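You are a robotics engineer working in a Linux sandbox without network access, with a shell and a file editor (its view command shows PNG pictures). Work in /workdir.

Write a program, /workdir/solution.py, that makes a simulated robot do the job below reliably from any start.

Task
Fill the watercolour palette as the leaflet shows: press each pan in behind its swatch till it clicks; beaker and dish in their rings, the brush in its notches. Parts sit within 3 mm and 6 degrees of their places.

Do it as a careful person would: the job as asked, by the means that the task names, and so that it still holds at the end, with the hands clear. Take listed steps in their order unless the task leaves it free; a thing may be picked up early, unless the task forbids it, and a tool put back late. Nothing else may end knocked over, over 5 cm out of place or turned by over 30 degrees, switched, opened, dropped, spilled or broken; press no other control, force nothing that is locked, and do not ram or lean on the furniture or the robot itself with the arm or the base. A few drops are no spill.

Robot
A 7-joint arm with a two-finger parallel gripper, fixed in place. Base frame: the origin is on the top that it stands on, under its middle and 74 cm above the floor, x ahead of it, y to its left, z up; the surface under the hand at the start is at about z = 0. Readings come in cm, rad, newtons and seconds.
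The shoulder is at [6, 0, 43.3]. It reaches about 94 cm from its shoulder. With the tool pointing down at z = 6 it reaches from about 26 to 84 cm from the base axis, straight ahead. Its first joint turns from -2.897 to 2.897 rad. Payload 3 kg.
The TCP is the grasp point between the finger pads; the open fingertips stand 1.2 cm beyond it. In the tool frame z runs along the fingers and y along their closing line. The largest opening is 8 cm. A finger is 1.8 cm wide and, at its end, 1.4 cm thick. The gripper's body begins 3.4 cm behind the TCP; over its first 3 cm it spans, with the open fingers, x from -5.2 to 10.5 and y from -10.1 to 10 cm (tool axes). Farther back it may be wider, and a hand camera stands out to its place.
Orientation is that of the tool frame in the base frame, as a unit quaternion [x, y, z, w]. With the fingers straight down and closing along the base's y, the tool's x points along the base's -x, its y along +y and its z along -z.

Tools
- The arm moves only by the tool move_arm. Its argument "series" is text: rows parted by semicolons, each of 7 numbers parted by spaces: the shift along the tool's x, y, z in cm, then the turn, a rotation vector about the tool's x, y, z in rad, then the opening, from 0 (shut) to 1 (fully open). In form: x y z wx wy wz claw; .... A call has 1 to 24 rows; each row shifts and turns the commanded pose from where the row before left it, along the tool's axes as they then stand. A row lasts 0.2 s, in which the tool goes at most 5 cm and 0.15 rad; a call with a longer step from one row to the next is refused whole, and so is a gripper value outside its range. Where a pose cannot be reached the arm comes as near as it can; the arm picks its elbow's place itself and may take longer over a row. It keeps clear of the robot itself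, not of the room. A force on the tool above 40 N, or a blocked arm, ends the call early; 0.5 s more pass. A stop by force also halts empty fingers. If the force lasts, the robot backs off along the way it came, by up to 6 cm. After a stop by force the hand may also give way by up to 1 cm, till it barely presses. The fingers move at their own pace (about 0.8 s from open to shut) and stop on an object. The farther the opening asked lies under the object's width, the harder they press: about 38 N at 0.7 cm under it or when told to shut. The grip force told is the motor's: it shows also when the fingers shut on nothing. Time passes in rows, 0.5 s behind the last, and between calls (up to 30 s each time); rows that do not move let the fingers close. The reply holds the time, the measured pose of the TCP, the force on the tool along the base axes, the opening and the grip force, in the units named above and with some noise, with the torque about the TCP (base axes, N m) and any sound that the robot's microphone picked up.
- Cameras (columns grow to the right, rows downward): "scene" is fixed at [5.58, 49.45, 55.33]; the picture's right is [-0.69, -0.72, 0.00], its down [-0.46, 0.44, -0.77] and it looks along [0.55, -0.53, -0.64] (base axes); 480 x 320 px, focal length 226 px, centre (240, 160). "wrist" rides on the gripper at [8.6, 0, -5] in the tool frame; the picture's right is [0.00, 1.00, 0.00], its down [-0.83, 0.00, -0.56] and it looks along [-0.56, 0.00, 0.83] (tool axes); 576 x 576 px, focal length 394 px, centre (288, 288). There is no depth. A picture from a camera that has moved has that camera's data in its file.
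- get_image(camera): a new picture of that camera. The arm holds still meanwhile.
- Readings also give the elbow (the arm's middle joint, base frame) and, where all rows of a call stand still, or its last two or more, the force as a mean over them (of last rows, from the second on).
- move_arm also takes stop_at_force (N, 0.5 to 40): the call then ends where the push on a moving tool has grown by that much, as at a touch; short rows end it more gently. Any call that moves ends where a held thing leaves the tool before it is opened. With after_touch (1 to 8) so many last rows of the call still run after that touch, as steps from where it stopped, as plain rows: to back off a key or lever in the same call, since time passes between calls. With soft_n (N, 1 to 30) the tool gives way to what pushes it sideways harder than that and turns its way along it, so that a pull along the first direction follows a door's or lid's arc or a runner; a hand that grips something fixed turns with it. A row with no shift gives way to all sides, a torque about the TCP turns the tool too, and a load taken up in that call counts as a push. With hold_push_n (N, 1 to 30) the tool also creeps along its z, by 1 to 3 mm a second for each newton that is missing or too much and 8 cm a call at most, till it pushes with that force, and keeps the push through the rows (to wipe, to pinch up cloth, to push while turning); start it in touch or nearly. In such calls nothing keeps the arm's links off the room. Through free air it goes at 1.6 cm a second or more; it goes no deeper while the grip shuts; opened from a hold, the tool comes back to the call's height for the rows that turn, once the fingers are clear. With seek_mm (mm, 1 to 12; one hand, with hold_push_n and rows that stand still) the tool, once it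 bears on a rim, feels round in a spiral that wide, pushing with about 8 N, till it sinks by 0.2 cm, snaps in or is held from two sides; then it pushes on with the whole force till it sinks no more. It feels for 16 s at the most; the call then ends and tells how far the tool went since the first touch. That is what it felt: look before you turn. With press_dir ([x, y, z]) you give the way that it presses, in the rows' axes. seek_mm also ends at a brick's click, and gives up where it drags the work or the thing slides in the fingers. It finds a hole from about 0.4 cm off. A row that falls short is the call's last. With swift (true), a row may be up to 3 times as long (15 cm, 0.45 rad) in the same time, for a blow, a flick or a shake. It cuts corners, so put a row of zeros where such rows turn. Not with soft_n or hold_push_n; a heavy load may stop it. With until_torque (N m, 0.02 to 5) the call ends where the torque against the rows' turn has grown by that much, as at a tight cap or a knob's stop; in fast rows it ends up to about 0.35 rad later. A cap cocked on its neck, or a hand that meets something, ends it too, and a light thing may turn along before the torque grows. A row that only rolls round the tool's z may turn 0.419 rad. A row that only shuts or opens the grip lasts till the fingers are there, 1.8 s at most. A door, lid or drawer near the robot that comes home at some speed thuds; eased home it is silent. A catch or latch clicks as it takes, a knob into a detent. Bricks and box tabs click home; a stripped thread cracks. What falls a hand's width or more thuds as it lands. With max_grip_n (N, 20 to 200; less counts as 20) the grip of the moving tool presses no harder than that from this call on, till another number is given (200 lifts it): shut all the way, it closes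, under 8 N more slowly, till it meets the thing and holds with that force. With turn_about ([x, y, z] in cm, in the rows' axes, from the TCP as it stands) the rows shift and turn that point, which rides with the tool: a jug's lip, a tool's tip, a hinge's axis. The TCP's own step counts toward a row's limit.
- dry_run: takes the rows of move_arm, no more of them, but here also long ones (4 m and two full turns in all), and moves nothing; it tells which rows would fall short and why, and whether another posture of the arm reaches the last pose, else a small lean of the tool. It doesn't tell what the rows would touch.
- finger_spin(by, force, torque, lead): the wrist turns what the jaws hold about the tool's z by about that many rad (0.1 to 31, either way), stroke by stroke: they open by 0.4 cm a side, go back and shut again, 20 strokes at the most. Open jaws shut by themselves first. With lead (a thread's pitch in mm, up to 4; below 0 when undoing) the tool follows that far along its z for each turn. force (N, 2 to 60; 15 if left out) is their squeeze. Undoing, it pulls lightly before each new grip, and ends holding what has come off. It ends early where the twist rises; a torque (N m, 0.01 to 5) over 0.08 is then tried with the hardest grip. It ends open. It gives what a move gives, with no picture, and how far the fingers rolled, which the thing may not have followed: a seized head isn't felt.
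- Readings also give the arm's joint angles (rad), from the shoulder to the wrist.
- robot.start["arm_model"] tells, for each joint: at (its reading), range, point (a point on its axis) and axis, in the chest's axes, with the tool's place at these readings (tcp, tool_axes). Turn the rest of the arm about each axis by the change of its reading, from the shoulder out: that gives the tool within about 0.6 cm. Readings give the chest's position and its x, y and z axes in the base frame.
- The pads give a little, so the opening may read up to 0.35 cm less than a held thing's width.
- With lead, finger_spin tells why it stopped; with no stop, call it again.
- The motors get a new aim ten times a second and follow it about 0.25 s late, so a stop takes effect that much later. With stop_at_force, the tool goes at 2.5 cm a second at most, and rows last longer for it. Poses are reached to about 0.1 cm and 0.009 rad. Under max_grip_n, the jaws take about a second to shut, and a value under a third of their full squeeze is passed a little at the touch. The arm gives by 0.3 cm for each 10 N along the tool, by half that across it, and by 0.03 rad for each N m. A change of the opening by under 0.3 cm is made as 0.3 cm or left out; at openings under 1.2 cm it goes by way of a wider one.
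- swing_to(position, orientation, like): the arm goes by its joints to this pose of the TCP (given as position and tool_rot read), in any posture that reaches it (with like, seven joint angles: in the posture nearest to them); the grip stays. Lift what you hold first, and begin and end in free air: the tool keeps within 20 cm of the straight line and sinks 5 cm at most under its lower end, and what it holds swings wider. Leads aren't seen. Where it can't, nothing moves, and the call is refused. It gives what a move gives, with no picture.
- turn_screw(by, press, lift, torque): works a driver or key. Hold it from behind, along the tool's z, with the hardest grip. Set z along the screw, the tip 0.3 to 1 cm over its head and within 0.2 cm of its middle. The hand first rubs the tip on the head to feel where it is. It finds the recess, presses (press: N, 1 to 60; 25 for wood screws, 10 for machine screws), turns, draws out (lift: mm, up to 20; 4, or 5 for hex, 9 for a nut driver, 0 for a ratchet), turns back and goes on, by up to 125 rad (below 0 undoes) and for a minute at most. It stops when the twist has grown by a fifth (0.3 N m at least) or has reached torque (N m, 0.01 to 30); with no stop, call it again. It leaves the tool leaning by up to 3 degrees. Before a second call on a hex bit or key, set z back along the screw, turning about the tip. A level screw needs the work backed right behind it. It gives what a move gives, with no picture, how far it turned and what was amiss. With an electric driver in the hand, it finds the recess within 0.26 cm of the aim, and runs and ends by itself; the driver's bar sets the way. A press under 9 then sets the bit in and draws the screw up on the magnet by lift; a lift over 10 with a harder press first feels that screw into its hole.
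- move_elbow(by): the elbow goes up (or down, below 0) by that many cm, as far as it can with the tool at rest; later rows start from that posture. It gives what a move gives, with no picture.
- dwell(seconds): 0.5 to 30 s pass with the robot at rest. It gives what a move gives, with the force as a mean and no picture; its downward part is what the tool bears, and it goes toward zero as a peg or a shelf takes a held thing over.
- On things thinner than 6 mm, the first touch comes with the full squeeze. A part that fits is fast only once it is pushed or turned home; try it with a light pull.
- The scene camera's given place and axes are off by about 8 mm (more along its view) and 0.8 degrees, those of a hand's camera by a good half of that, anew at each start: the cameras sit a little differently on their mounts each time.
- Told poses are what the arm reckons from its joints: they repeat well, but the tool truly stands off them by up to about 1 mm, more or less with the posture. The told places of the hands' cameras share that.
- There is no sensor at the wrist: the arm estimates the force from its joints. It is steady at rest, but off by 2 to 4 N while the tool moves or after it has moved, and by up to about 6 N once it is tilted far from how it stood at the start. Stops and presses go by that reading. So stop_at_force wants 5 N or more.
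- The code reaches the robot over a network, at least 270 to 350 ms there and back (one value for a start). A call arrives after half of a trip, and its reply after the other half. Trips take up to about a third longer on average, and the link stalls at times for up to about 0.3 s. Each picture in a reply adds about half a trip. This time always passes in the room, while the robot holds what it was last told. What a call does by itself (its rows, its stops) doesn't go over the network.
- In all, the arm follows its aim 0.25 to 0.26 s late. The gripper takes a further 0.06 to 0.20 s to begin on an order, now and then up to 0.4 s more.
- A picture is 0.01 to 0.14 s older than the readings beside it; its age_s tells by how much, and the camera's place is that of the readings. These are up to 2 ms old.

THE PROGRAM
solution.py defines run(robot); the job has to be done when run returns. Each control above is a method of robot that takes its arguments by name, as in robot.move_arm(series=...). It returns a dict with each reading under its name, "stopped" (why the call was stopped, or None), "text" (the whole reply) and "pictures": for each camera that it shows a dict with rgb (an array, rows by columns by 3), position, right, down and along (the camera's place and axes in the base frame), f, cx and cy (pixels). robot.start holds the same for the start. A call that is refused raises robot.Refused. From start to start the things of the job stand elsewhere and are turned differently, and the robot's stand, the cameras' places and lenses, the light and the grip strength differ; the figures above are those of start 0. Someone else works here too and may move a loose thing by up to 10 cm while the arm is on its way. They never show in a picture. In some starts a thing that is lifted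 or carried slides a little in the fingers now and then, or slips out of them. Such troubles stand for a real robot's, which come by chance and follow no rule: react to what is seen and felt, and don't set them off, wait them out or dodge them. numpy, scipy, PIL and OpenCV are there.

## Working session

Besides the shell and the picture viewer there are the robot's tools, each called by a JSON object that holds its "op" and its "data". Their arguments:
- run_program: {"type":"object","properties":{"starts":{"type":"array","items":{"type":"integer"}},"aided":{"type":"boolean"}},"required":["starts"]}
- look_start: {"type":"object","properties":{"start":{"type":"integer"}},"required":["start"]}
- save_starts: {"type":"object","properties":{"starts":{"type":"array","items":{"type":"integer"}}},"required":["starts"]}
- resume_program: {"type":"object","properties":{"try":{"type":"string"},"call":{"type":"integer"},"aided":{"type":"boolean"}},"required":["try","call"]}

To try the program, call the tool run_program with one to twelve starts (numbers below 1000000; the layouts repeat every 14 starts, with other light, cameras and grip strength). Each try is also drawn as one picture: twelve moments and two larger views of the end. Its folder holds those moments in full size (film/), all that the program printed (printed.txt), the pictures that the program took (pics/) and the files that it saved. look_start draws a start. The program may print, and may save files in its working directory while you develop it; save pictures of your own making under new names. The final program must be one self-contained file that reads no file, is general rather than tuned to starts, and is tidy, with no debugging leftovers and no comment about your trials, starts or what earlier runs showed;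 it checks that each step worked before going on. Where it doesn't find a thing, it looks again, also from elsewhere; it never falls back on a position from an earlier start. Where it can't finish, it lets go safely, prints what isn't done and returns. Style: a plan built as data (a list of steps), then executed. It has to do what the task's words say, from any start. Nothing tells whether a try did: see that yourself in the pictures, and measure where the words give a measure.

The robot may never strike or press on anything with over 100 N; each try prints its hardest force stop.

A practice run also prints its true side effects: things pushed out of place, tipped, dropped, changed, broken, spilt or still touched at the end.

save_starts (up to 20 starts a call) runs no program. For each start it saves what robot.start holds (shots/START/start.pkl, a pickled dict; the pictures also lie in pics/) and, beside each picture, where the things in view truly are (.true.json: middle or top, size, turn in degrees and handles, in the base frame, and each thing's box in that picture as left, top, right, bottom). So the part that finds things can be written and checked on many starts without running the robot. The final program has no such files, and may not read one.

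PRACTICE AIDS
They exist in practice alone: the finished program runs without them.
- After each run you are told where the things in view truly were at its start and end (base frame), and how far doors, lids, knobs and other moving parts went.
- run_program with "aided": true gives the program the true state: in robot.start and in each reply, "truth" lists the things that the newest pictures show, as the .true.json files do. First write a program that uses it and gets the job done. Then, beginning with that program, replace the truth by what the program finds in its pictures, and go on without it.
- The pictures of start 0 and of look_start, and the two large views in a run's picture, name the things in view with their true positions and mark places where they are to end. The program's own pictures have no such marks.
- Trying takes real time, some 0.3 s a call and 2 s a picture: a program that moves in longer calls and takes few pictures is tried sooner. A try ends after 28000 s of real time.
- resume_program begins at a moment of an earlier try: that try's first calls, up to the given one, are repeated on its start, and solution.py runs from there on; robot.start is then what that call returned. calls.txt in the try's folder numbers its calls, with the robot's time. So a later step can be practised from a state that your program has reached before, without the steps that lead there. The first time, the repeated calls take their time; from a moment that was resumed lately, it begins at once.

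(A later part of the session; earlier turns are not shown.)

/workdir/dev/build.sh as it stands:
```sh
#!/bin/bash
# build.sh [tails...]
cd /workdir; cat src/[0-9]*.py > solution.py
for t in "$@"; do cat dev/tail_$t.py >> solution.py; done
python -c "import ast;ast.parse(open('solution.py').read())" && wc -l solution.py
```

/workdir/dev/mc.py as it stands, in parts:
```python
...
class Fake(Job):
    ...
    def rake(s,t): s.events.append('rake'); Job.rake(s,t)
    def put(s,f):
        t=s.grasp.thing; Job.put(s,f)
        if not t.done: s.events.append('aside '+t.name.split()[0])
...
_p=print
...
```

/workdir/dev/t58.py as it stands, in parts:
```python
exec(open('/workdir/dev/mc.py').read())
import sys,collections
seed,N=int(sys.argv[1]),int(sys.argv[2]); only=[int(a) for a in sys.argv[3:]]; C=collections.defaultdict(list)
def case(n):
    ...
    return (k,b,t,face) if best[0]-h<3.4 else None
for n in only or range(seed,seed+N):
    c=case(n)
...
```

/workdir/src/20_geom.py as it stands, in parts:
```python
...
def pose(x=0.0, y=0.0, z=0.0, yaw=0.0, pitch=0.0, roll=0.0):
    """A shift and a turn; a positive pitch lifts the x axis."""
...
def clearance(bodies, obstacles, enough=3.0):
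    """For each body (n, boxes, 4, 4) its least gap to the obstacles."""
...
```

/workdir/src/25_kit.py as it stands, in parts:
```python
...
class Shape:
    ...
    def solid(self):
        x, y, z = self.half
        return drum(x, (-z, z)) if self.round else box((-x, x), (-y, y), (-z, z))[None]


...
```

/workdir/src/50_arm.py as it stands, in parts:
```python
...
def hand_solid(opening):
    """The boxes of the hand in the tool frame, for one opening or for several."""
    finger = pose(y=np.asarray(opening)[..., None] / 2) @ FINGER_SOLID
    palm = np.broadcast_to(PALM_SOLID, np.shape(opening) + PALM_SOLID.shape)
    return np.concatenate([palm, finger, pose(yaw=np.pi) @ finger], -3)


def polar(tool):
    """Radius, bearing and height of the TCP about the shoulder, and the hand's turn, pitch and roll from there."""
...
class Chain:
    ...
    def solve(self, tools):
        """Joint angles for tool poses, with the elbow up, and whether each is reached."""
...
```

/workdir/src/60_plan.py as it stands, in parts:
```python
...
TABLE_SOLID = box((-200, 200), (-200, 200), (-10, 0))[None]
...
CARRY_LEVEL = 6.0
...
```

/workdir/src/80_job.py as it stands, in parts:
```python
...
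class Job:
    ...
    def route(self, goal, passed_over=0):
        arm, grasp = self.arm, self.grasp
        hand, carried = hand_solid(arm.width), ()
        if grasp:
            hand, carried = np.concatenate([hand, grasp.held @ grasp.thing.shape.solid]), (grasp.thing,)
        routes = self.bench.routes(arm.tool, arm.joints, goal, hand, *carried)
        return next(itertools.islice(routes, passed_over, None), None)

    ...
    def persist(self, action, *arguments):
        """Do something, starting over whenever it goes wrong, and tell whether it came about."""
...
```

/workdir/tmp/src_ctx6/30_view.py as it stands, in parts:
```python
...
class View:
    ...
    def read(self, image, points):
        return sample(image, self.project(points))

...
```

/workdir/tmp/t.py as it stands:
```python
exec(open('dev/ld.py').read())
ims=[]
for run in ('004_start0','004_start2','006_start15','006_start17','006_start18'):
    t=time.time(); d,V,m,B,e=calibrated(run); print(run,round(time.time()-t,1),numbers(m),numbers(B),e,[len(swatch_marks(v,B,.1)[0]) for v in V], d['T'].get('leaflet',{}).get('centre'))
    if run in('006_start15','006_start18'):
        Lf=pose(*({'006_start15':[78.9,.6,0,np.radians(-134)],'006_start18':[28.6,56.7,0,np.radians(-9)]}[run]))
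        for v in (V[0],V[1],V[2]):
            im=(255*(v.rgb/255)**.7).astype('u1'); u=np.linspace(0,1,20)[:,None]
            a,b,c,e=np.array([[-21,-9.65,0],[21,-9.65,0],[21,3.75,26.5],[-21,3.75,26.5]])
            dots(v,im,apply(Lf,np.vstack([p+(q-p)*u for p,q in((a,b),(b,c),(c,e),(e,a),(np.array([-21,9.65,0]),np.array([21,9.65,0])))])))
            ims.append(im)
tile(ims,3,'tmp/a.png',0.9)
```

```bash
cd /workdir && wc -l src/*.py && cat src/80_job.py
```

```text
   33 src/10_head.py
  113 src/20_geom.py
  124 src/25_kit.py
  260 src/30_view.py
  232 src/40_fit.py
  148 src/50_arm.py
  350 src/60_plan.py
  446 src/80_job.py
 1706 total


# ---------------------------------------------------------------------------------------
# The job
# ---------------------------------------------------------------------------------------

# The steps in the leaflet's order: the thing, its shape, its colour and its place in the board frame.
PLAN = ([(f"{name} pan", PAN, colour, pose(x, y, 0.7)) for (name, colour), (x, y, _) in zip(PAINTS.items(), BAYS)]
        + [("beaker", BEAKER, (18, 24, 60), pose(9.8, 5.8, 2.6)),
           ("dish", DISH, (195, 180, 160), pose(9.8, -1.8, 1.0)),
           ("brush", BRUSH, (120, 12, 8), pose(-0.4, -7.8, 1.35))])
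TRIES = 12
TOLERANCE = 0.2
# Views in search of the board: how far the hand draws back and rises, and its turn.
SEEKING_VIEWS = [(back, rise, turn) for back, rise in ((0, 0), (8, 14)) for turn in (0, 1.0, 2.0, 3.0, -1.9, -1.0)]
# Views of the swatches for calibration: the turn from their bearing, the pitch and the distance.
CALIBRATION_VIEWS = ((0, -0.3, 38), (-1.2, -0.3, 23), (0, -0.1, 20), (1.5, -0.3, 23))


class Job:
    def __init__(self, robot):
        self.robot, self.arm = robot, Arm(robot)
        self.things = [Thing(*step) for step in PLAN]
        self.bench = Bench(self.arm.chain, self.things)
        self.rig = Rig(inv(self.arm.tool) @ told_camera(robot.start["pictures"]["wrist"]))
        self.grasp = None
        self.missing, self.last_seen = set(), {}  # the things yet to be searched for, and where each was lost

    # Moving and looking

    def look(self):
        """Take a picture; a held thing is measured in it and then masked."""
        grasp, picture = self.grasp, self.robot.get_image(camera="wrist")["pictures"]["wrist"]
        view = View(picture, self.rig, self.arm.width, STAND_SOLID[:0 if grasp else 1])
        if grasp:
            grasp.held = measure_hold(view, grasp.thing.shape, grasp.held)
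            view.mask(view.tool @ grasp.held @ grasp.thing.shape.solid)
        return view

    def route(self, goal, passed_over=0):
        arm, grasp = self.arm, self.grasp
        hand, carried = hand_solid(arm.width), ()
        if grasp:
            hand, carried = np.concatenate([hand, grasp.held @ grasp.thing.shape.solid]), (grasp.thing,)
        routes = self.bench.routes(arm.tool, arm.joints, goal, hand, *carried)
        return next(itertools.islice(routes, passed_over, None), None)

    def travel(self, goal):
        """Go through free air to a pose of the tool, by another route if the arm refuses one."""
        for refusals in range(4):
            route = self.route(goal, refusals)
            if route is None:
                break
            with suppress(self.robot.Refused):
                for tool, joints in route:
                    self.arm.swing(tool, joints)
                    self.check_move()
                return
        raise Trouble("there is no free route")

    def slide(self, goal):
        """Go straight through free air."""
        self.arm.slide(goal)
        self.check_move()

    def check_move(self):
        self.check_hold()
        if self.arm.stopped:
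            raise Trouble(f"the arm was stopped ({self.arm.stopped})")

    def check_hold(self):
        grasp = self.grasp
        if grasp and self.arm.width < grasp.width - 0.6:
            self.grasp = None
            self.lose(grasp.thing, self.arm.tool @ grasp.held)
            raise Trouble(f"the {grasp.thing.name} is not in the fingers")

    def looks_from(self, tools):
        """Pictures from those poses of the tool that the arm can get to."""
        for tool in tools:
            if self.route(tool):
                self.travel(tool)
                yield self.look()

    def views(self, points, distance, least=1, earlier=()):
        """Pictures that show the points."""
        return list(self.looks_from(self.bench.viewpoints(points, distance, self.rig.in_tool, least, earlier)))

    def views_around(self, point, distance, earlier=()):
        """Pictures of one point from three sides."""
        views = []
        for farther in (0, 2, 5):
            views += self.views(point[None], distance + farther, earlier=[*earlier, *views])
        return views

    # Finding things

    def seek_board(self):
        """Rise and turn the hand about till the board is seen, and return its rough pose."""
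        arm = self.arm
        arm.slide(pose(z=max(0, 40 - arm.tool[2, 3])) @ arm.tool, pace=4)
        radius, bearing, height = polar(arm.tool)[:3]
        for view in self.looks_from(from_polar(min(radius, 60) - back, bearing, height + rise, turn)
                                    for back, rise, turn in SEEKING_VIEWS):
            board, value = spot_board(view)
            if value > 0.85:
                return board
        raise Impasse("the board is not to be seen")

    def calibrate_camera(self):
        """Look at the swatches from several sides, which gives the rig and the board's exact pose."""
        bench, rig = self.bench, self.rig
        middle = apply(bench.board, SWATCHES).mean(0)
        for extra in (0, 0.25, -0.25):
            views, tools = [], []
            for view in self.looks_from(aimed(middle, distance, turn + extra, pitch, rig.in_tool)
                                        for turn, pitch, distance in CALIBRATION_VIEWS):
                views.append(view)
                tools.append(self.arm.tool)
            if len(views) >= 3:
                rig.register(np.array(tools), np.array([view.told for view in views]))
                bench.board, error = calibrate(rig, views)
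                if error < 0.8:
                    return views
        raise Impasse("the camera could not be calibrated")

    def survey(self):
        """Find the board and the leaflet, then the loose things, from high up and again from close by."""
        bench = self.bench
        bench.board = bench.first_board = self.seek_board()
        bench.leaflet = bench.board @ pose(0, 12, -BOARD_TOP, roll=LEAFLET_LEAN)
        board_views = self.calibrate_camera()
        views = self.views(bench.table(), 48, least=3)
        leaflet, value = spot_leaflet(board_views + views, bench.board)
        if value > 0.5:
            bench.leaflet = leaflet
        bench.locate(views)
        if len(bench.loose()) < len(self.things):
            views += self.views(bench.table(), 42, earlier=views)
            bench.locate(views)
        if not bench.loose():
            raise Impasse("the loose things are not to be seen")
        bench.locate(views + self.views(np.array([thing.pose[:3, 3] for thing in bench.loose()]), 28))
        return True

    def find_board_again(self):
        bench, views = self.bench, []
        for aim in ((0, 0, 0), (-14, 0, 0), (14, 0, 0), (0, -14, 0)):
            views += self.views(apply(bench.board, [aim]), 40, earlier=views)
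            board, value = max(map(spot_board, views), key=lambda spotted: spotted[1], default=(None, 0))
            boards = [follow_board(view, board, bench.obstacles()) for view in views if value > 0.85]
            for board in boards:
                if board is not None:
                    return bench.move_board(board)
        raise Impasse("the board is not to be seen")

    def lose(self, thing, last_pose):
        thing.pose, thing.done, self.last_seen[thing] = None, False, last_pose[:3, 3] * (1, 1, 0)
        self.missing.add(thing)

    def review(self, views, things, correct=True):
        """Give up as missing the things that the views don't show where they were, and correct the others."""
        for thing in things:
            sighting = appraise(views, thing.shape, thing.pose, self.bench.screens(thing), 0.6)
            if sighting and sighting.score < GONE:
                self.lose(thing, thing.pose)
            elif sighting and sighting.score > THERE and correct:
                self.bench.note(thing, sighting.pose)

    def leads(self, thing):
        """Points near which a thing may be: where it went missing, and wherever wider views show its like."""
        bench, earlier = self.bench, []
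        last = self.last_seen.setdefault(thing, bench.board[:3, 3])
        nearby = last + grid(steps(12, 3), steps(12, 3), [0])
        lies = list(itertools.product(thing.shape.faces, thing.shape.floors + (BOARD_TOP,)))
        for points, distance in ((nearby, 34), (bench.table(), 48), (bench.table(), 40)):
            yield last
            views = self.views(points, distance, 3, earlier)
            earlier += views
            self.review(views, bench.loose())
            for lead in sightings(views, [thing], lies, bench.in_sight, bench.screens())[:3]:
                if lead.doubt(thing) < 0.5:
                    yield lead.pose[:3, 3]

    def search(self, thing):
        """Look closely at each lead till a thing is surely seen; failing that, go by a sighting where it was lost."""
        bench, earlier, best, least = self.bench, [], None, 0.0
        kin = [other for other in self.things if other.shape is thing.shape and not other.done]
        self.missing.discard(thing)
        for point in self.leads(thing):
            views = self.views_around(point, 23 + max(thing.shape.half), earlier)
            earlier += views
            self.review(views, bench.loose())
            sure = {}
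            for sighting in tumbled(views, thing, kin, point, bench.screens(), bench.props()) if views else ():
                owner = min([thing] + kin, key=sighting.doubt)
                if sighting.doubt(owner) < -0.4:
                    sure.setdefault(owner, sighting.pose)
                elif owner is thing and point is self.last_seen[thing] and sighting.doubt(thing) < least:
                    best, least = sighting.pose, sighting.doubt(thing)
            for owner, T in sure.items():
                bench.note(owner, T)
                self.missing.discard(owner)
            if thing in sure:
                return
        if best is not None:
            bench.note(thing, best)

    # Taking and putting

    def approach(self, thing, choose):
        """Bring the open fingers close over a thing, watching it and its neighbours, and return the grasp."""
        arm, bench, shunned, sought = self.arm, self.bench, [], [thing]
        for _ in range(TRIES):
            if thing.pose is None:
                self.search(thing)
            if thing.pose is None:
                raise Impasse(f"the {thing.name} is nowhere to be seen")
            for other in list(self.missing):
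                sought.append(other)
                if other.pose is None:
                    self.search(other)
            if thing.pose is None:
                continue
            grasp = choose(shunned)
            if grasp is None:
                self.make_way(thing, choose)
                continue
            planned = thing.pose @ grasp.tool
            hover = over(planned, hand_solid(grasp.opening)[len(PALM_SOLID):], -planned[:3, 2])
            arm.grip(grasp.opening)
            self.travel(hover)
            views = [self.look()]
            self.review(views, [thing])
            self.review(views, bench.loose(*sought), correct=False)
            if self.missing or np.abs(thing.pose @ grasp.tool - planned).max() > 0.6:
                continue
            planned = thing.pose @ grasp.tool
            self.feel_toward(thing, planned @ pose(z=-grasp.depth - 1.0))
            self.review([self.look()], [thing])
            if not self.missing and np.abs(thing.pose @ grasp.tool - planned).max() < 0.4:
                if arm.reaches(thing.pose @ grasp.tool):
                    return grasp
                shunned.append(grasp)
            self.slide(hover)
        raise Impasse(f"no grasp of the {thing.name} came about")

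    def feel_toward(self, thing, tool):
        """Move the open fingers toward a thing; if they meet something, it is not where it was taken to be."""
        if not self.arm.slide(tool, pace=0.4, stop_at_force=12):
            self.lose(thing, thing.pose)
            raise Trouble(f"the fingers met something at the {thing.name}")

    def take(self, thing, choose):
        """Lift a thing by a grasp that choose gives."""
        arm, grasp = self.arm, self.approach(thing, choose)
        pick = thing.pose @ grasp.tool
        self.feel_toward(thing, pick @ pose(z=-grasp.depth - 0.3))
        self.feel_toward(thing, pick)
        arm.grip(0)
        if abs(arm.width - grasp.width) > 0.6:
            arm.grip(grasp.opening)
            self.lose(thing, thing.pose)
            raise Trouble(f"the fingers did not shut on the {thing.name} as they should")
        self.grasp, thing.done = grasp, False
        self.slide(over(pick, grasp.held @ thing.shape.solid, -pick[:3, 2]))

    def make_way(self, thing, choose):
        """Make a thing ready to be taken: by a closer look, by setting it or a neighbour aside, or by raking it in."""
        bench = self.bench
        neighbours = sorted(bench.loose(thing), key=lambda t: np.linalg.norm((t.pose - thing.pose)[:3, 3]))[:4]
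        self.review(self.views_around(thing.pose[:3, 3], 26), [thing, *neighbours])
        if self.missing or choose():
            return
        for other in [thing] + neighbours:
            aside = np.linalg.norm((other.pose[:3, 3] - bench.free_spot(other))[:2]) < 3
            if not aside and bench.choose_grasp(other, False) and (other is thing or choose(without=[other])):
                self.take(other, partial(bench.choose_grasp, other, False))
                return self.put(final=False)
        self.rake(thing)

    def rake(self, thing):
        """Draw a thing into reach with the end of the brush, and put the brush down."""
        bench, brush = self.bench, next(t for t in self.things if t.shape is BRUSH)
        if thing is brush or brush.pose is None or not any(np.isfinite(bench.choose_stroke(grasp, thing)[1])
                                                           for grasp in end_grasps(brush)[:4]):
            raise Impasse(f"there is no way to take the {thing.name}")
        self.take(brush, partial(bench.choose_rake, brush, thing))
        self.look()
        way, cost = bench.choose_stroke(self.grasp, thing)
        if np.isfinite(cost):
            self.travel(way[0])
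            self.lose(thing, pose(*(way[4] - way[3])[:3, 3]) @ thing.pose)
            for tool in way[1:]:
                self.arm.slide(tool, pace=0.5, stop_at_force=10)
                self.check_hold()
            self.slide(way[0])
        self.put(final=False)

    def carry(self, final):
        """Bring the held thing over its place if that is final and within reach, else over a free spot."""
        bench, grasp, thing = self.bench, self.grasp, self.grasp.thing
        planned = None
        for _ in range(5):
            place, home, _ = bench.choose_place(grasp, final)
            if place is None:
                break
            if planned is not None and np.abs(place - planned).max() < 0.6:
                return place, home
            self.travel(over(place, thing.shape.solid) @ inv(grasp.held))
            view, planned = self.look(), place
            board = follow_board(view, bench.board, bench.obstacles(thing)) if home else bench.board
            if board is None:
                self.find_board_again()
                planned = None
            else:
                bench.move_board(board)
        raise Trouble(f"there is no way to put the {thing.name} down")

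    def put(self, final):
        grasp, thing = self.grasp, self.grasp.thing
        place, home = self.carry(final)
        tool = place @ inv(grasp.held)
        across = unit(np.cross(tool[:3, 1], (0, 0, 1)))
        shifts = (0, 0.25, -0.25) if home and thing.shape is not BRUSH else (0,)
        self.arm.clicks = 0
        down = any(self.lower(pose(*shift * across) @ tool) for shift in shifts)
        if home and not down:
            raise Trouble(f"the {thing.name} does not go into its place")
        if home and thing.shape is PAN:
            self.press_in()
        else:
            self.release()
        self.grasp, thing.pose = None, place
        self.slide(pose(z=7) @ self.arm.aim)
        if home:
            self.check_place(thing, [self.look()] if thing.shape is PAN else self.views_around(place[:3, 3], 24))
        elif place[2, 2] < 0.99 or not down:
            self.lose(thing, place)

    def lower(self, tool):
        """Lower the held thing till it touches, and tell whether the tool got down to about that pose."""
        if self.arm.slide(pose(z=1.6) @ tool, pace=0.5, stop_at_force=12):
            self.arm.slide(pose(z=-0.4) @ tool, pace=0.25, stop_at_force=7)
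        self.check_hold()
        return self.arm.tool[2, 3] < tool[2, 3] + 0.35

    def release(self, push=0.0):
        self.arm.slide(pose(z=-push) @ self.arm.tool)
        self.arm.grip(self.grasp.width + RELEASE_PLAY)

    def press_in(self):
        """Press the held pan till it clicks and let go; with a higher grip if it doesn't, or pops out again."""
        arm = self.arm
        for _ in range(3):
            start = arm.tool
            for depth in (0.5, 0.8, 1.0, 1.2, 1.5):
                if arm.clicks < 1 and arm.push < 28:
                    arm.slide(pose(z=-depth) @ start, pace=0.2)
            self.release(0.15)
            if arm.clicks > 0:
                return
            arm.slide(pose(z=0.15) @ arm.tool)
            arm.grip(0)
            self.check_hold()
        raise Trouble(f"the {self.grasp.thing.name} did not click in")

    def check_place(self, thing, views):
        """Count a thing as done unless the views show it gone from its place, or off it by the swatches."""
        bench, screens = self.bench, self.bench.screens(thing)
        views = showing(views, thing.shape, thing.pose, screens)
        for view in views:
            board = follow_board(view, bench.board, bench.obstacles())
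            if board is not None:
                view.camera = bench.board @ inv(board) @ view.camera
        spread = np.add(level_spread(thing.shape, thing.pose, 0.6), (0, 0, 0.4 * (len(views) > 1), 0, 0, 0))
        T, score = fit(views, thing.shape, thing.pose, spread) if views else (thing.pose, THERE)
        thing.done = np.linalg.norm((T - thing.pose)[:3, 3]) < TOLERANCE
        if score < GONE:
            self.lose(thing, thing.pose)
        elif not thing.done:
            thing.pose = T

    # Carrying out the plan

    def recover(self):
        """Get the hand into free air and empty."""
        arm, grasp = self.arm, self.grasp
        if grasp:
            self.slide(over(arm.tool, grasp.held @ grasp.thing.shape.solid))
            self.put(final=False)
        elif arm.tool[2, 3] < 2 * CARRY_LEVEL:
            arm.slide(over(arm.tool, hand_solid(arm.width)[len(PALM_SOLID):], -arm.tool[:3, 2]))

    def persist(self, action, *arguments):
        """Do something, starting over whenever it goes wrong, and tell whether it came about."""
        for attempt in range(TRIES):
            try:
                if attempt or self.grasp:
                    self.recover()
                if action(*arguments):
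                    return True
            except (Trouble, self.robot.Refused) as trouble:
                print(f"Trouble: {trouble}.")
                if isinstance(trouble, Impasse):
                    break
        return False

    def step(self, thing):
        """Take a thing and put it into its place; aside for a new grasp if it is askew in the fingers."""
        self.take(thing, partial(self.bench.choose_grasp, thing, True))
        askew = thing.shape is PAN and self.arm.width > self.grasp.width + 0.05
        self.put(final=not askew)
        return thing.done

    def inspect(self):
        """Look over the board and reopen the steps whose things are no longer in their places."""
        self.find_board_again()
        placed = [thing for thing in self.things if thing.done]
        views = self.views(np.array([thing.place[:3, 3] for thing in self.things]) @ self.bench.board[:3, :3].T
                           + self.bench.board[:3, 3], 30)
        self.review(views, placed, correct=False)
        return True

    def withdraw(self):
        """Set down what may still be in the fingers, right where it is, and raise the hand."""
        arm = self.arm
        if self.grasp:
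            arm.slide(pose(z=-arm.tool[2, 3]) @ arm.tool, pace=0.5, stop_at_force=7)
            self.release()
        arm.slide(pose(z=max(0, 18 - arm.tool[2, 3])) @ arm.tool)


def run(robot):
    job = Job(robot)
    if job.persist(job.survey):
        for _ in range(3):
            for thing in job.things:
                if not thing.done:
                    job.persist(job.step, thing)
            job.persist(job.inspect)
            if all(thing.done for thing in job.things):
                break
    job.withdraw()
    left = [thing.name for thing in job.things if not thing.done]
    print(f"Not done: {', '.join(left)}." if left else "The palette is filled.")
```

```bash
cd /workdir && python - <<'E'
s=open('dev/mc.py').read()
s=s.replace("def put(s,f):\n        t=s.grasp.thing; Job.put(s,f)","def put(s,final):\n        t=s.grasp.thing; Job.put(s,final)")
open('dev/mc.py','w').write(s)
E
dev/build.sh; (OMP_NUM_THREADS=1 timeout 550 python dev/t58.py 0 110 > tmp/t58a.txt 2>&1 &) ; OMP_NUM_THREADS=1 timeout 550 python dev/t58.py 110 110 > tmp/t58b.txt 2>&1; sleep 10; cat tmp/t58a.txt tmp/t58b.txt | cut -c1-220
```

```text
1706 solution.py
('beaker', 0) {0: 5}
('beaker', 1) {1: 1, 0: 4}
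('brush', 0) {0: 8}
('dish', 0) {0: 12}
('pan', 0) {1: 8, 0: 20}
('pan', 1) {1: 8, 2: 3}
('pan', 3) {1: 21, 2: 2}
('pan', 5) {2: 7, 3: 2}
162 8 orange pan face 5 False r 67 [-14.5  -0.6   0.7] lean 0 ['there is no free route.', 'there is no free route.'] 12
('beaker', 0) {0: 5}
('beaker', 1) {0: 7}
('brush', 0) {0: 15}
('dish', 0) {0: 8}
('pan', 0) {1: 4, 0: 21}
('pan', 1) {1: 5, 2: 2}
('pan', 3) {1: 23, 2: 1}
('pan', 5) {2: 5, 3: 5, -1: 1}
```

```bash
cd /workdir && cat src/60_plan.py
```

```text
# ---------------------------------------------------------------------------------------
# Choosing grasps, places and routes
# ---------------------------------------------------------------------------------------

TABLE_SOLID = box((-200, 200), (-200, 200), (-10, 0))[None]
PICK_PLAYS, RELEASE_PLAY = (1.2, 0.6), 0.8
CARRY_LEVEL = 6.0
# Stops on a route: the share of the way, the rise, and the share of the way back to mid-reach.
ROUTES = ([[]] + [[(0.5, rise, 0)] for rise in (0, 2.5, 5)]
          + [[(0.25, rise, 0), (0.75, rise, 0)] for rise in (0, 2.5, 5)]
          + [[(share, rise, inward) for share in (0, 0.33, 0.67, 1)]
             for rise in (2.5, 5, 10, 20, 32) for inward in (0, 0.3, 0.8)])


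@dataclass(eq=False)
class Grasp:
    """The tool's pose in the thing's frame, and the thing's pose in the tool frame once it is held."""
    thing: Thing
    tool: np.ndarray
    held: np.ndarray
    width: float
    opening: float
    depth: float  # of the fingertips under the thing's top
    cost: float


def over(T, solid, along=(0, 0, 1)):
    """A pose moved in a direction until its solid is at the level of carrying, or by 2 cm at least."""
    boxes = T @ solid
    lowest = (boxes[:, 2, 3] - np.abs(boxes[:, 2, :3]).sum(1)).min()
    return pose(*np.multiply(along, max(2.0, CARRY_LEVEL - lowest) / along[2])) @ T


def aimed(target, distance, turn, pitch, in_tool):
    """The pose of the tool that puts a point into the middle of the picture."""
    x, y, z = np.transpose(target)
    heading = polar(pose(x, y))[..., 1] + turn
    return pose(x, y, z, heading, pitch) @ FINGERS_DOWN @ pose(*-apply(in_tool, [(0, 0, distance)])[0])


def awkwardness(T):
    """How far a pose lies beyond easy reach, or how far too near to the robot's stand."""
    x, y = T[..., 0, 3], T[..., 1, 3]
    (middle_x, middle_y, _), (half_x, half_y, _) = STAND_SOLID[0, :3, 3], np.diag(STAND_SOLID[0])[:3]
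    return np.maximum(polar(T)[..., 0] - 79, 5 + np.minimum(half_x - abs(x - middle_x), half_y - abs(y - middle_y)))


def grasps(thing):
    """Ways to take a thing as it lies, the plainest first.

    A grasp that is twisted or rolled a little leaves a thing with flat sides square in the fingers.
    """
    shape, face = thing.shape, resting(thing.pose)[1]
    half = np.abs(FACES[face, :3, :3]) @ shape.half
    circular = shape.round and QUARTER_TURNS[face] != 1
    on_side = (half[2] - 0.75, half[2] - 0.3 if shape.round else 2 * half[2] - 0.8)
    heights = on_side if QUARTER_TURNS[face] == 1 else shape.heights
    turn, twist, pitch, roll, height, shift, play = grid(
        np.radians(np.arange(0, 360, 15 if circular else 90)),
        (0, -0.22, 0.22) if shape is PAN else (0,),
        np.radians([0, -10, 10, -20, 20, -27, 27, -33, 33, -40, -47]),
        (0, -0.2, 0.2, -0.4, 0.4) if shape is BRUSH else (0, -0.12, 0.12),
        heights,
        (0, -1, 1, -2, 2, -4.5, 5.2, -7) if shape is BRUSH else (0, -0.5, 0.5) if circular else (0,),
        PICK_PLAYS).T
    width = 2 * np.where(np.abs(np.sin(turn)) > 0.5, half[0], half[1])
    opening = width + play + 2 * np.abs(twist)
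    along = np.where(np.cos(turn) < 0, -shift, shift) + 0.7 * np.sin(pitch)
    tips = pose(along, 0, height - half[2] + 0.9 * np.abs(np.sin(pitch)), 0, pitch)
    tools, squares = (inv(FACES[face]) @ T @ tips @ FINGERS_DOWN @ pose(z=-FINGERTIP)
                      for T in (pose(yaw=turn + twist, roll=roll), pose(yaw=turn, roll=roll * (shape is BRUSH))))
    cost = (1.5 * np.abs(pitch) + 4 * np.abs(twist) + 10 * np.abs(roll)
            + 0.3 * (height != heights[0]) + 2 * np.abs(shift) / half[0] + 3 * (PICK_PLAYS[0] - play))
    order = np.argsort(cost, kind="stable")
    return [Grasp(thing, tools[i], inv(squares[i]), width[i], opening[i], 2 * half[2] - height[i], cost[i])
            for i in order[opening[order] < FULL_OPENING]]


def tipping_grasps(thing):
    """Steep grasps, aimed at its middle, by which a fallen thing can be given a quarter turn toward upright."""
    found = []
    for turn, pitch in grid(np.arange(4) * np.pi / 2, np.radians([-47, -40, 33, -52])):
        facing = pose(yaw=-turn) @ FACES[resting(thing.pose)[1]]
        length, width, height = 2 * np.abs(facing[:3, :3]) @ thing.shape.half
        if (pose(pitch=-np.sign(pitch) * np.pi / 2) @ facing)[2, 2] > facing[2, 2] + 0.5:
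            past_middle = min(0.9, 0.7 * min(length, height) - 1.25)
            tool = inv(facing) @ pose(pitch=pitch) @ FINGERS_DOWN @ pose(z=past_middle - FINGERTIP)
            depth = past_middle + 0.35 * (length + height)
            found.append(Grasp(thing, tool, inv(tool), width, width + PICK_PLAYS[0], depth, abs(pitch + 0.8) - 2))
    return found


def end_grasps(brush):
    """The grasps of one end of the brush in which the fingers point toward the other."""
    return [grasp for grasp in grasps(brush) if grasp.tool[0, 3] * grasp.tool[0, 2] < -2]


class Bench:
    """What is known of the table, and which moves are free on it."""

    def __init__(self, chain, things):
        self.chain, self.things = chain, things
        self.board = self.first_board = self.leaflet = self.rest = None
        self.table_points = [np.zeros(2)]

    def supports(self):
        """Boxes that the fingertips may come very near to."""
        placed = ((self.board, BOARD_SOLID), (self.rest, REST_SOLID))
        return np.concatenate([TABLE_SOLID] + [T @ solid for T, solid in placed if T is not None])

    def obstacles(self, *without):
        """All other boxes."""
        return np.concatenate([self.fixtures()] + [t.pose @ t.shape.solid for t in self.things
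                                                   if t.pose is not None and t not in without])

    def fixtures(self):
        """The robot's stand, the leaflet and, since a wall may be there, all that lies behind it."""
        if self.leaflet is None:
            return STAND_SOLID
        back = (inv(self.first_board) @ self.leaflet)[1, 3] + 19.5
        wall = self.first_board @ box((-200, 200), (back, back + 100), (-10, 200))
        return np.concatenate([STAND_SOLID, self.leaflet @ LEAFLET_SOLID, [wall]])

    def screens(self, *without):
        """Boxes that may hide a thing, and that it can't lie in."""
        return np.concatenate([self.board @ BOARD_SOLID[:1], self.obstacles(*without)])

    def props(self):
        """Boxes that a fallen thing may lie or lean on."""
        return np.concatenate([self.supports()[1:], self.obstacles()])

    def table(self):
        """Points all over the part of the table that the arm can work on."""
        points = apply(self.first_board, grid(steps(48, 3), steps(24, 3) - 3, [-1]))
        radius = polar(pose(*points.T))[:, 0]
        return points[(radius > 15) & (radius < 87)]

    def in_sight(self, eye, points):
        """Which of the points are on that part of the table and not hidden from the eye."""
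        x, y, _ = apply(inv(self.first_board), points).T
        return (np.abs(x) < 55) & (np.abs(y + 2) < 32) & ~behind(eye, points, self.screens())

    def locate(self, views):
        """Find all things afresh, upright on the table or on the brush's rest."""
        for thing in self.things:
            thing.pose = None
        for shape in (BEAKER, BRUSH, DISH, PAN):
            things = [thing for thing in self.things if thing.shape is shape]
            found = sightings(views, things, [(0, shape.floors[0])], self.in_sight, self.screens())
            doubts = np.minimum([[sighting.doubt(thing) for sighting in found] for thing in things], 0.3)
            for i, j in zip(*linear_sum_assignment(doubts)):
                if doubts[i, j] < 0.3:
                    self.note(things[i], found[j].pose)
                    self.table_points.append(found[j].pose[:2, 3])

    def note(self, thing, T):
        """Take up the pose at which a thing is seen; the brush also tells where its rest is."""
        thing.pose = T
        if thing.shape is BRUSH and abs(T[2, 3] - REST_FLOOR - BRUSH.half[2]) < 0.25:
            self.rest = T

    def loose(self, *without):
        return [thing for thing in self.things if not thing.done and thing.pose is not None and thing not in without]

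    def move_board(self, board):
        for thing in self.things:
            if thing.done:
                thing.pose = board @ inv(self.board) @ thing.pose
        self.board = board

    def ease(self, ways, hands, supports, obstacles):
        """The cost of taking each hand along its way (n, stops, 4, 4); infinite where it can't go."""
        cost, stops = np.full(len(ways), np.inf), ways.shape[1]
        if not len(ways):
            return cost
        hands = np.broadcast_to(hands, (len(ways),) + hands.shape[-3:])
        free = np.flatnonzero(clearance(ways[:, :1] @ hands, np.concatenate([supports, obstacles]), 0.2) > 0.1)
        if len(free):
            joints, reached = self.chain.solve(ways[free].reshape(-1, 4, 4))
            solid = self.chain.solid(joints, np.repeat(hands[free], stops, 0))
            near, room = (clearance(solid, boxes, 1.0).reshape(-1, stops).min(1) for boxes in (supports, obstacles))
            strain = np.maximum(0, 0.3 - np.minimum(joints - self.chain.low, self.chain.high - joints)).sum(1)
            good = reached.reshape(-1, stops).all(1) & (near > 0.02) & (room > 0.1)
            cost[free[good]] = (2 * (1 - room) ** 2 + strain.reshape(-1, stops).max(1))[good]
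        return cost

    def viewpoints(self, points, distance, in_tool, least=1, earlier=()):
        """A few poses of the tool that show the points from about that distance, unlike earlier views."""
        near = np.linalg.norm(points[:, None] - points, axis=2) < 0.3 * distance
        aims = np.unique(np.round(near @ points / near.sum(1, keepdims=True) / (0.2 * distance)), axis=0,
                         return_index=True)[1]
        aim, turn, pitch = grid(aims, (0, -0.9, 0.9, 2.4), (-0.45, -0.2, -0.75, 0.05, 0.3)).T
        middles = (near @ points / near.sum(1, keepdims=True))[aim.astype(int)]
        tools = aimed(middles, distance, turn, pitch, in_tool)
        cost = self.ease(tools[:, None], hand_solid(FULL_OPENING) @ np.diag([1.2, 1.2, 1.2, 1]),
                         pose(z=CARRY_LEVEL) @ TABLE_SOLID, self.obstacles())
        cost += 0.3 * np.abs(turn) + np.abs(pitch + 0.45)
        for view in earlier:
            cost += 4 * np.exp(-np.sum(((tools @ in_tool)[:, :3, 3] - view.eye) ** 2, 1) / (0.6 * distance) ** 2)
        tools, cost = tools[np.isfinite(cost)], cost[np.isfinite(cost)]
        seen = np.zeros((len(tools), len(points)), bool)
        for row, camera in zip(seen, tools @ in_tool):
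            x, y, z = apply(inv(camera), points).T
            row[:] = ((np.abs(x) < 0.6 * z) & (y > -0.6 * z) & (y < 0.25 * z) & (z < 1.3 * distance)
                      & ~behind(camera[:3, 3], points, self.fixtures()))
        chosen = []
        while seen.size and seen.sum(1).max() >= least:
            best = np.argmax(seen.sum(1) / (1 + 0.3 * cost))
            chosen.append(tools[best])
            seen &= ~seen[best]
        return sorted(chosen, key=lambda tool: polar(tool)[1])

    def free_spot(self, thing):
        """A place on the bare table, in easy reach, at which a thing can be taken from all sides."""
        outline = cv2.convexHull(np.array(self.table_points, np.float32))
        spots = from_polar(*grid(np.arange(38, 66, 3), steps(2.4, 0.06), [0]).T)[:, :3, 3]
        spots = spots[[cv2.pointPolygonTest(outline, (x, y), False) > 0 for x, y, _ in spots]]
        others = np.concatenate([self.supports()[1:], self.obstacles(thing)])
        room = clearance(pose(*spots.T)[:, None] @ box((0, 0.1), (0, 0.1), (0, 6)), others, 11.0)
        off_mid_reach = np.abs(polar(pose(*spots.T))[:, 0] - 47)
        detour = np.linalg.norm(spots - thing.pose[:3, 3], axis=1)
        return spots[np.argmax(room - 0.25 * off_mid_reach - 0.05 * detour)]

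    def lies(self, grasp):
        """Poses in which a held thing can be set down at a free spot, and their costs.

        The more upright the better; on its side, it should face a way from which the arm can tip it further.
        """
        thing, shape = grasp.thing, grasp.thing.shape
        x, y, _ = self.free_spot(thing)
        face, lean, turn = grid(range(1 if shape is BRUSH else len(FACES)), steps(0.4, 0.2), np.arange(8) * np.pi / 4).T
        faces, quarters = FACES[face.astype(int)], QUARTER_TURNS[face.astype(int)]
        level = pose(yaw=-numbers(faces @ inv(grasp.held) @ FINGERS_DOWN)[:, 3]) @ faces
        length, _, height = (np.abs(level[:, :3, :3]) @ shape.half).T
        lying = pose(yaw=turn, pitch=lean) @ level
        poses = pose(x, y, np.abs(lying[:, 2, :3]) @ shape.half, polar(pose(x, y))[1]) @ lying
        room = clearance(poses[:, None] @ shape.solid, np.concatenate([self.supports()[1:], self.obstacles(thing)]))
        averted = np.abs(wrap(np.arctan2(lying[:, 1, 2], lying[:, 0, 2]) - np.pi / 2)) * (quarters == 1)
        steady = (room > 1) & (np.abs(lean) < 0.6 * np.arctan2(length, height))
        return poses[steady], (1.8 - 0.2 * room + 3 * quarters + 0.5 * averted + 2 * np.abs(lean))[steady]

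    def choose_place(self, grasp, final):
        """Where to put a held thing: its pose, whether that is its place, and the cost.

        Short of its place, it goes to a free spot; failing that, the brush goes back on its rest.
        """
        thing, hand = grasp.thing, hand_solid(grasp.width + RELEASE_PLAY)

        def choices():
            if final:
                yield self.board @ thing.place @ thing.shape.turns, 0.0, True
            yield *self.lies(grasp), False
            if thing.shape is BRUSH and self.rest is not None:
                yield self.rest[None], 2.0, False

        for poses, extra, home in choices():
            tools = poses @ inv(grasp.held)
            cost = self.ease(pose(z=[0, 1.5, 4.2]) @ tools[:, None], hand, self.supports(), self.obstacles(thing))
            cost += extra + 0.05 * np.abs(polar(tools)[:, 3] - 0.5)
            if np.isfinite(cost).any():
                return poses[np.argmin(cost)], home, cost.min()
        return None, False, np.inf

    def choose_stroke(self, grasp, thing):
        """The tool's way on which the held brush reaches over a thing and rakes it into reach, and the cost."""
        if thing.pose is None:
            return None, np.inf
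        heading, pull = grid(np.radians(np.arange(0, 360, 15)), (3, 5, 7, 10)).T
        lines = pose(*thing.pose[:2, 3], 0, heading)
        track = lines[:, None] @ pose(np.outer(-pull, (0.3, 0.65, 1))) @ (inv(lines) @ thing.pose)[:, None]
        supports, obstacles = self.supports(), self.obstacles(thing, grasp.thing)
        room = clearance((track[:, :, None] @ thing.shape.solid).reshape(len(track), -1, 4, 4),
                         np.concatenate([supports[1:], obstacles]), 2.5)
        left = np.maximum(0, awkwardness(track[:, -1]))
        useful = np.flatnonzero((room > 0.3) & (left < min(4, awkwardness(thing.pose) - 2)))
        if not len(useful):
            return None, np.inf
        i, slope, beyond = grid(useful, (0.55, 0.45, 0.35, 0.25), (3, 2, 1)).T
        i = i.astype(int)
        extent, _, half_height = (np.abs((inv(lines[i]) @ thing.pose)[:, :3, :3]) @ thing.shape.half).T
        start, above = extent + beyond, 2 * half_height + 1.2
        low, high = np.maximum(0.45, above - 0.9 - beyond * np.tan(slope)), above + 4
        back, end = start - pull[i] - 4, start - pull[i]
        along = np.c_[back, back, start, start, end, end, back]
        heights = np.c_[high, above, above, low, low, above, above]
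        tip = pose(-BRUSH.half[0], yaw=np.pi * (grasp.tool[0, 3] > 0))
        ways = lines[i, None] @ pose(along, 0, heights, 0, -slope[:, None]) @ tip @ inv(grasp.held)
        hand = np.concatenate([hand_solid(grasp.width), grasp.held @ BRUSH.solid @ np.diag([1, 1, 0.3, 1])])
        cost = self.ease(ways, hand, supports, obstacles)
        cost += (2.5 - room + 0.3 * left + 0.1 * pull)[i] + (3 - beyond) + 3 * (0.55 - slope)
        return ways[np.argmin(cost)], cost.min()

    def best_grasp(self, options, use, shunned, without):
        """The grasp that costs least, with the cost of its use counted in; None if there is none."""
        thing, best, least = options[0].thing, None, np.inf
        options = [g for g in options if not any(np.allclose(g.tool, s.tool) for s in shunned)]
        supports = np.concatenate([self.supports(), thing.pose @ thing.shape.solid])
        obstacles = self.obstacles(thing, *without)
        for batch in (options[i:i + 48] for i in range(0, len(options), 48)):
            if batch[0].cost >= least:
                break
            ways = thing.pose @ np.array([g.tool for g in batch])[:, None] @ pose(z=[0, -1.5, -3.5, -CARRY_LEVEL])
            costs = self.ease(ways, hand_solid([g.opening for g in batch]), supports, obstacles)
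            costs += [g.cost for g in batch]
            for i in np.argsort(costs)[:6]:
                if costs[i] < least:
                    total = costs[i] + use(batch[i])[-1]
                    if total < least:
                        best, least = batch[i], total
        return best

    def choose_grasp(self, thing, final, shunned=(), without=()):
        """A grasp by which to put a thing into its place if final, else aside."""
        options = tipping_grasps(thing) + grasps(thing)
        return self.best_grasp(options, partial(self.choose_place, final=final), shunned, without)

    def choose_rake(self, brush, thing, shunned=(), without=()):
        """A grasp of the brush by which to rake a thing."""
        return self.best_grasp(end_grasps(brush), partial(self.choose_stroke, thing=thing), shunned, without)

    def routes(self, start, joints, goal, hand, *without):
        """Free routes for the hand, each a list of tool poses with their joint angles."""
        ends = polar(np.array([start, goal]))
        obstacles = np.concatenate([pose(z=CARRY_LEVEL - 2) @ TABLE_SOLID, self.obstacles(*without)])
        share, rise, inward = np.array([stop for route in ROUTES for stop in route]).T
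        stops = ends[0] + np.outer(share, ends[1] - ends[0])
        stops[:, 0] += inward * (45 - stops[:, 0])
        stops[:, 2] = np.maximum(stops[:, 2], ends[:, 2].min() + rise)
        stops[:, 4:] *= 1 - inward[:, None]
        poses = np.concatenate([from_polar(*stops.T), [goal]])
        angles, reached = self.chain.solve(poses)
        tight = []
        for route, end in zip(ROUTES, np.cumsum([len(route) for route in ROUTES])):
            chosen = [*range(end - len(route), end), -1]
            if not reached[chosen].all():
                continue
            path = np.concatenate([np.linspace(a, b, 3 + int(np.abs(b - a).max() / 0.03))
                                   for a, b in itertools.pairwise([joints, *angles[chosen]])])
            solid = self.chain.solid(path, hand)
            room = clearance(solid, obstacles, 1.5)
            gone = np.r_[0, np.cumsum(np.linalg.norm(np.diff(solid[:, -1, :3, 3], axis=0), axis=1))]
            wanted = np.minimum(1.5, np.minimum(room[0] + 0.2 * gone, room[-1] + 0.2 * (gone[-1] - gone)))
            if (room > wanted - 0.15).all():
                yield list(zip(poses[chosen], angles[chosen]))
            elif room.min() > min(0.1, room[0] - 0.05):
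                tight.append((np.sum(np.maximum(0, wanted - room)), chosen))
        for _, chosen in sorted(tight):
            yield list(zip(poses[chosen], angles[chosen]))
```

```bash
cd /workdir && cat > dev/t59.py <<'E'
exec(open('/workdir/dev/t58.py').read().split("for n in only")[0].replace("seed,N=int(sys.argv[1]),int(sys.argv[2]); only=[int(a) for a in sys.argv[3:]];",""))
k,b,t,face=case(162)
J=Fake(b)
old=Job.travel
def tr(s,goal):
    r=s.route(goal)
    _p('travel from',polar(s.arm.tool).round(2),'to',polar(goal).round(2),'ok' if r else None, 'holding' if s.grasp else '', 'reach',b.chain.solve(goal[None])[1])
    if not r:
        hand=hand_solid(s.arm.width); 
        if s.grasp: hand=np.concatenate([hand, s.grasp.held @ s.grasp.thing.shape.solid])
        obstacles = np.concatenate([pose(z=CARRY_LEVEL - 2) @ TABLE_SOLID, b.obstacles(t)])
        j,ok=b.chain.solve(np.array([s.arm.tool,goal]))
        _p(j.round(2),ok,[clearance(b.chain.solid(j,hand),o[None],1.5).round(2) for o in obstacles[:5]])
        raise SystemExit
    return old(s,goal)
Job.travel=tr
J.persist(J.step,t)
E
OMP_NUM_THREADS=1 python dev/t59.py
```

```text
Traceback (most recent call last):
  File "/workdir/dev/t59.py", line 1, in <module>
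    exec(open('/workdir/dev/t58.py').read().split("for n in only")[0].replace("seed,N=int(sys.argv[1]),int(sys.argv[2]); only=[int(a) for a in sys.argv[3:]];",""))
    ~~~~^^^^^^^^^^^^^^^^^^^^^^^^^^^^^^^^^^^^^^^^^^^^^^^^^^^^^^^^^^^^^^^^^^^^^^^^^^^^^^^^^^^^^^^^^^^^^^^^^^^^^^^^^^^^^^^^^^^^^^^^^^^^^^^^^^^^^^^^^^^^^^^^^^^^^^^^^^^
  File "<string>", line 3
    C=collections.defaultdict(list)
IndentationError: unexpected indent
```

```bash
cd /workdir && cat src/10_head.py src/50_arm.py
```

```text
"""Fill the watercolour palette: twelve pans, the beaker, the dish and the brush.

The wrist camera finds the board, is calibrated on its swatches and then finds the loose
things.  Each step of PLAN fetches one thing, measures how it sits in the fingers, sets it
into its place and checks the result.  Lengths are in cm, angles in rad.
"""
import itertools
from contextlib import suppress
from dataclasses import dataclass, field
from functools import partial

import cv2
import numpy as np
from scipy.optimize import least_squares, linear_sum_assignment
from scipy.spatial.transform import Rotation

# ---------------------------------------------------------------------------------------
# The kit.  Board frame: origin in the middle of its top, x toward the rings, y to the back.
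# ---------------------------------------------------------------------------------------

PAINTS = {
    "yellow": (232, 180, 55), "orange": (230, 90, 20), "red": (197, 20, 8),
    "pink": (225, 120, 145), "purple": (115, 70, 148), "blue": (42, 78, 157),
    "teal": (32, 140, 130), "green": (55, 132, 25), "brown": (124, 62, 30),
    "black": (56, 45, 41), "grey": (162, 154, 148), "white": (226, 216, 203),
}
WOOD = (163, 124, 85)
BOARD_TOP = 1.8
PITCH = 2.9
COLUMNS = -3.95 + PITCH * (np.arange(6) - 2.5)
BAYS = np.array([(x, y, 0.0) for y in (5.5, -1.5) for x in COLUMNS])
SWATCHES = BAYS - (0.0, 3.26, 0.0)
SWATCH_HALF = (1.09, 0.76)


# ---------------------------------------------------------------------------------------
# The arm
# ---------------------------------------------------------------------------------------

FINGERTIP = 1.22
FULL_OPENING = 8.0
SHOULDER = np.array([6.0, 0.0, 0.0])
FINGER_SOLID = np.array([box((-0.9, 0.9), (0, 1.46), (-0.7, FINGERTIP)),
                         box((-1.05, 1.05), (0.3, 2.3), (-1.6, -0.5)), box((-1.1, 1.1), (0.9, 3.0), (-3.6, -1.6))])
PALM_SOLID = np.array([box((-2.2, 2.2), (-8.5, 8.5), (-6, -3.4)), box((-2.4, 2.4), (-10.1, 10.1), (-11, -4.0)),
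                       box((-3.2, 3.2), (-7, 7), (-11, -5.5)), box((-5.2, 0), (-2, 2), (-11, -4.4)),
                       box((0, 10.6), (-2.6, 2.6), (-12, -6.0)), *drum(5.0, (-29, -11))])
STAND_SOLID = np.array([box((-19.5, 14.7), (-13.3, 21.4), (7, 10)), *drum(11, (0, 7)),
                        box((-9.5, 13.5), (-9, 9), (10, 24)), *pose(*SHOULDER) @ drum(7.5, (24, 50)),
                        box((-19.5, -12.5), (14, 21), (10, 90))])


def hand_solid(opening):
    """The boxes of the hand in the tool frame, for one opening or for several."""
    finger = pose(y=np.asarray(opening)[..., None] / 2) @ FINGER_SOLID
    palm = np.broadcast_to(PALM_SOLID, np.shape(opening) + PALM_SOLID.shape)
    return np.concatenate([palm, finger, pose(yaw=np.pi) @ finger], -3)


def polar(tool):
    """Radius, bearing and height of the TCP about the shoulder, and the hand's turn, pitch and roll from there."""
    T = pose(*-SHOULDER) @ tool @ FINGERS_DOWN
    x, y, z = np.moveaxis(T[..., :3, 3], -1, 0)
    bearing = np.arctan2(y, x)
    turn = wrap(np.arctan2(-T[..., 0, 1], T[..., 1, 1]) - bearing - np.pi / 4) + np.pi / 4
    pitch, roll = np.arctan2(T[..., 2, 0], T[..., 2, 2]), np.arcsin(np.clip(T[..., 2, 1], -1, 1))
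    return np.stack([np.hypot(x, y), bearing, z, turn, pitch, roll], -1)


def from_polar(radius, bearing, z, turn=0.0, pitch=0.0, roll=0.0):
    return pose(*SHOULDER, bearing) @ pose(radius, 0, z, turn, 0, roll) @ pose(pitch=pitch) @ FINGERS_DOWN


class Chain:
    """The arm's kinematics, from the model that the robot tells."""

    def __init__(self, start):
        model = start["arm_model"]
        chest = frame(np.transpose(start["chest axes"]), start["chest position"])
        self.zero = np.array(model["at"])
        self.low, self.high = np.transpose(model["range"]) + [[0.04], [-0.04]]
        self.points, self.axes = apply(chest, model["point"]), model["axis"] @ chest[:3, :3].T
        self.axes /= np.linalg.norm(self.axes, axis=1, keepdims=True)
        self.tool = chest @ frame(np.transpose(model["tool_axes"]), model["tcp"])
        self.limbs = np.array([self.limb(3, 4, 3, 7.5), self.limb(5, 6, 5, 5.5)])

    def limb(self, first, last, across, radius):
        """A box round the link between two joints."""
        along = self.points[last] - self.points[first]
        length = np.linalg.norm(along)
        axes = np.c_[along / length, self.axes[across], np.cross(along / length, self.axes[across])]
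        around = box((-radius, length + 5), (-radius - 1, radius + 1), (-radius, radius))
        return frame(axes, self.points[first]) @ around

    def links(self, joints):
        """How each link has moved since the start (n, 7, 4, 4)."""
        turns = Rotation.from_rotvec(((joints - self.zero)[..., None] * self.axes).reshape(-1, 3))
        moved = np.tile(np.eye(4), (len(joints), 7, 1, 1))
        moved[..., :3, :3] = turns.as_matrix().reshape(-1, 7, 3, 3)
        moved[..., :3, 3] = self.points - (moved[..., :3, :3] @ self.points[..., None])[..., 0]
        for j in range(1, 7):
            moved[:, j] = moved[:, j - 1] @ moved[:, j]
        return moved

    def solid(self, joints, hand):
        """The boxes of forearm and wrist, and those given in the tool frame, in each posture."""
        links = self.links(joints)
        return np.concatenate([links[:, (3, 5)] @ self.limbs, links[:, 6:] @ self.tool @ hand], 1)

    def solve(self, tools):
        """Joint angles for tool poses, with the elbow up, and whether each is reached."""
        _, bearing, _, turn, _, _ = polar(tools).T
        joints = np.tile([0, 0.3, 0, 2.3, 0, 0.6, 0], (len(tools), 1))
        joints[:, 0], joints[:, 6] = bearing, -turn
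        elbow_up = np.diag([0, 0, 1e-3, 0, 0, 0, 0])
        for _ in range(30):
            links = self.links(joints)
            now = links[:, 6] @ self.tool
            axes = (links[..., :3, :3] @ self.axes[..., None])[..., 0]
            points = (links[..., :3, :3] @ self.points[..., None])[..., 0] + links[..., :3, 3]
            twist = Rotation.from_matrix(tools[:, :3, :3] @ np.swapaxes(now[:, :3, :3], 1, 2)).as_rotvec()
            error = np.c_[(tools - now)[:, :3, 3] / 30, twist]
            effects = np.concatenate([np.cross(axes, now[:, None, :3, 3] - points) / 30, axes], 2)
            for _ in range(2):
                normal = effects @ np.swapaxes(effects, 1, 2) + elbow_up + 3e-4 * np.eye(7)
                step = np.linalg.solve(normal, effects @ error[..., None] - (joints @ elbow_up)[..., None])[..., 0]
                effects[(joints <= self.low) & (step < 0) | (joints >= self.high) & (step > 0)] = 0
            step *= np.minimum(1, 0.35 / (np.abs(step).max(1, keepdims=True) + 1e-9))
            joints = np.clip(joints + step, self.low, self.high)
        return joints, (np.linalg.norm(error, axis=1) < 0.003) & (np.abs(joints[:, 2]) < 0.6)


class Arm:
    """The robot's controls, in terms of tool poses."""

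    def __init__(self, robot):
        self.robot, self.chain = robot, Chain(robot.start)
        self.clicks = 0
        self.note(robot.start)
        self.aim, self.opening = self.tool, min(self.width, FULL_OPENING)

    def note(self, reading):
        self.tool = frame(Rotation.from_quat(reading["tool_rot"]).as_matrix(), reading["position"])
        self.joints = np.array(reading["joint angles"])
        self.width, self.push = reading["grip_width"], reading["wrist_force"][2]
        self.stopped = reading["stopped"]
        self.clicks += reading["text"].count("snap") - reading["text"].count("pop")
        if self.stopped:
            self.aim = self.tool

    def rows(self, goal, pace):
        """The rows of a straight move from the commanded pose."""
        change = inv(self.aim) @ goal
        shift, turn = change[:3, 3], Rotation.from_matrix(change[:3, :3]).as_rotvec()
        n = int(max(np.linalg.norm(shift) / pace, np.linalg.norm(turn) / 0.1)) + 1
        shifts = Rotation.from_rotvec(np.outer(np.arange(n), -turn / n)).apply(shift / n)
        return [" ".join(f"{v:.4f}" for v in (*s, *turn / n, self.opening / FULL_OPENING)) for s in shifts]

    def slide(self, goal, opening=None, pace=2.0, **options):
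        """Go straight to a pose, at pace cm a row, and tell whether the arm got through."""
        if opening is not None:
            self.opening = min(opening, FULL_OPENING)
        rows, self.aim = self.rows(goal, pace), goal
        for i in range(0, len(rows), 24):
            self.note(self.robot.move_arm(series=";".join(rows[i:i + 24]), **options))
            if self.stopped:
                return False
        return True

    def grip(self, opening):
        self.slide(self.aim, opening)

    def reaches(self, goal):
        """Whether the straight way to a pose is in reach and clear of the robot itself."""
        return "fall short" not in self.robot.dry_run(series=";".join(self.rows(goal, 2.0)[:24]))["text"]

    def swing(self, goal, joints):
        reading = self.robot.swing_to(position=goal[:3, 3].tolist(), like=joints.tolist(),
                                      orientation=Rotation.from_matrix(goal[:3, :3]).as_quat().tolist())
        self.aim = goal
        self.note(reading)
```

```bash
cd /workdir && sed -i 's/sys.argv\[3:\]\];","")/sys.argv[3:]]; ","")/' dev/t59.py && OMP_NUM_THREADS=1 python dev/t59.py
```

```text
travel from [52.1   0.56 14.    0.    0.    0.  ] to [64.05  0.54  7.51  0.49  0.58  0.  ] None  reach [False]
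[[ 0.56  0.48 -0.    2.3  -0.    0.37  0.  ]
 [ 0.1   1.01  0.22  1.78 -1.42 -0.24  0.62]] [ True False] [array([1.5, 1.5]), array([1.5, 1.5]), array([1.5, 1.5]), array([1.5, 1.5]), array([1.5, 1.5])]
```

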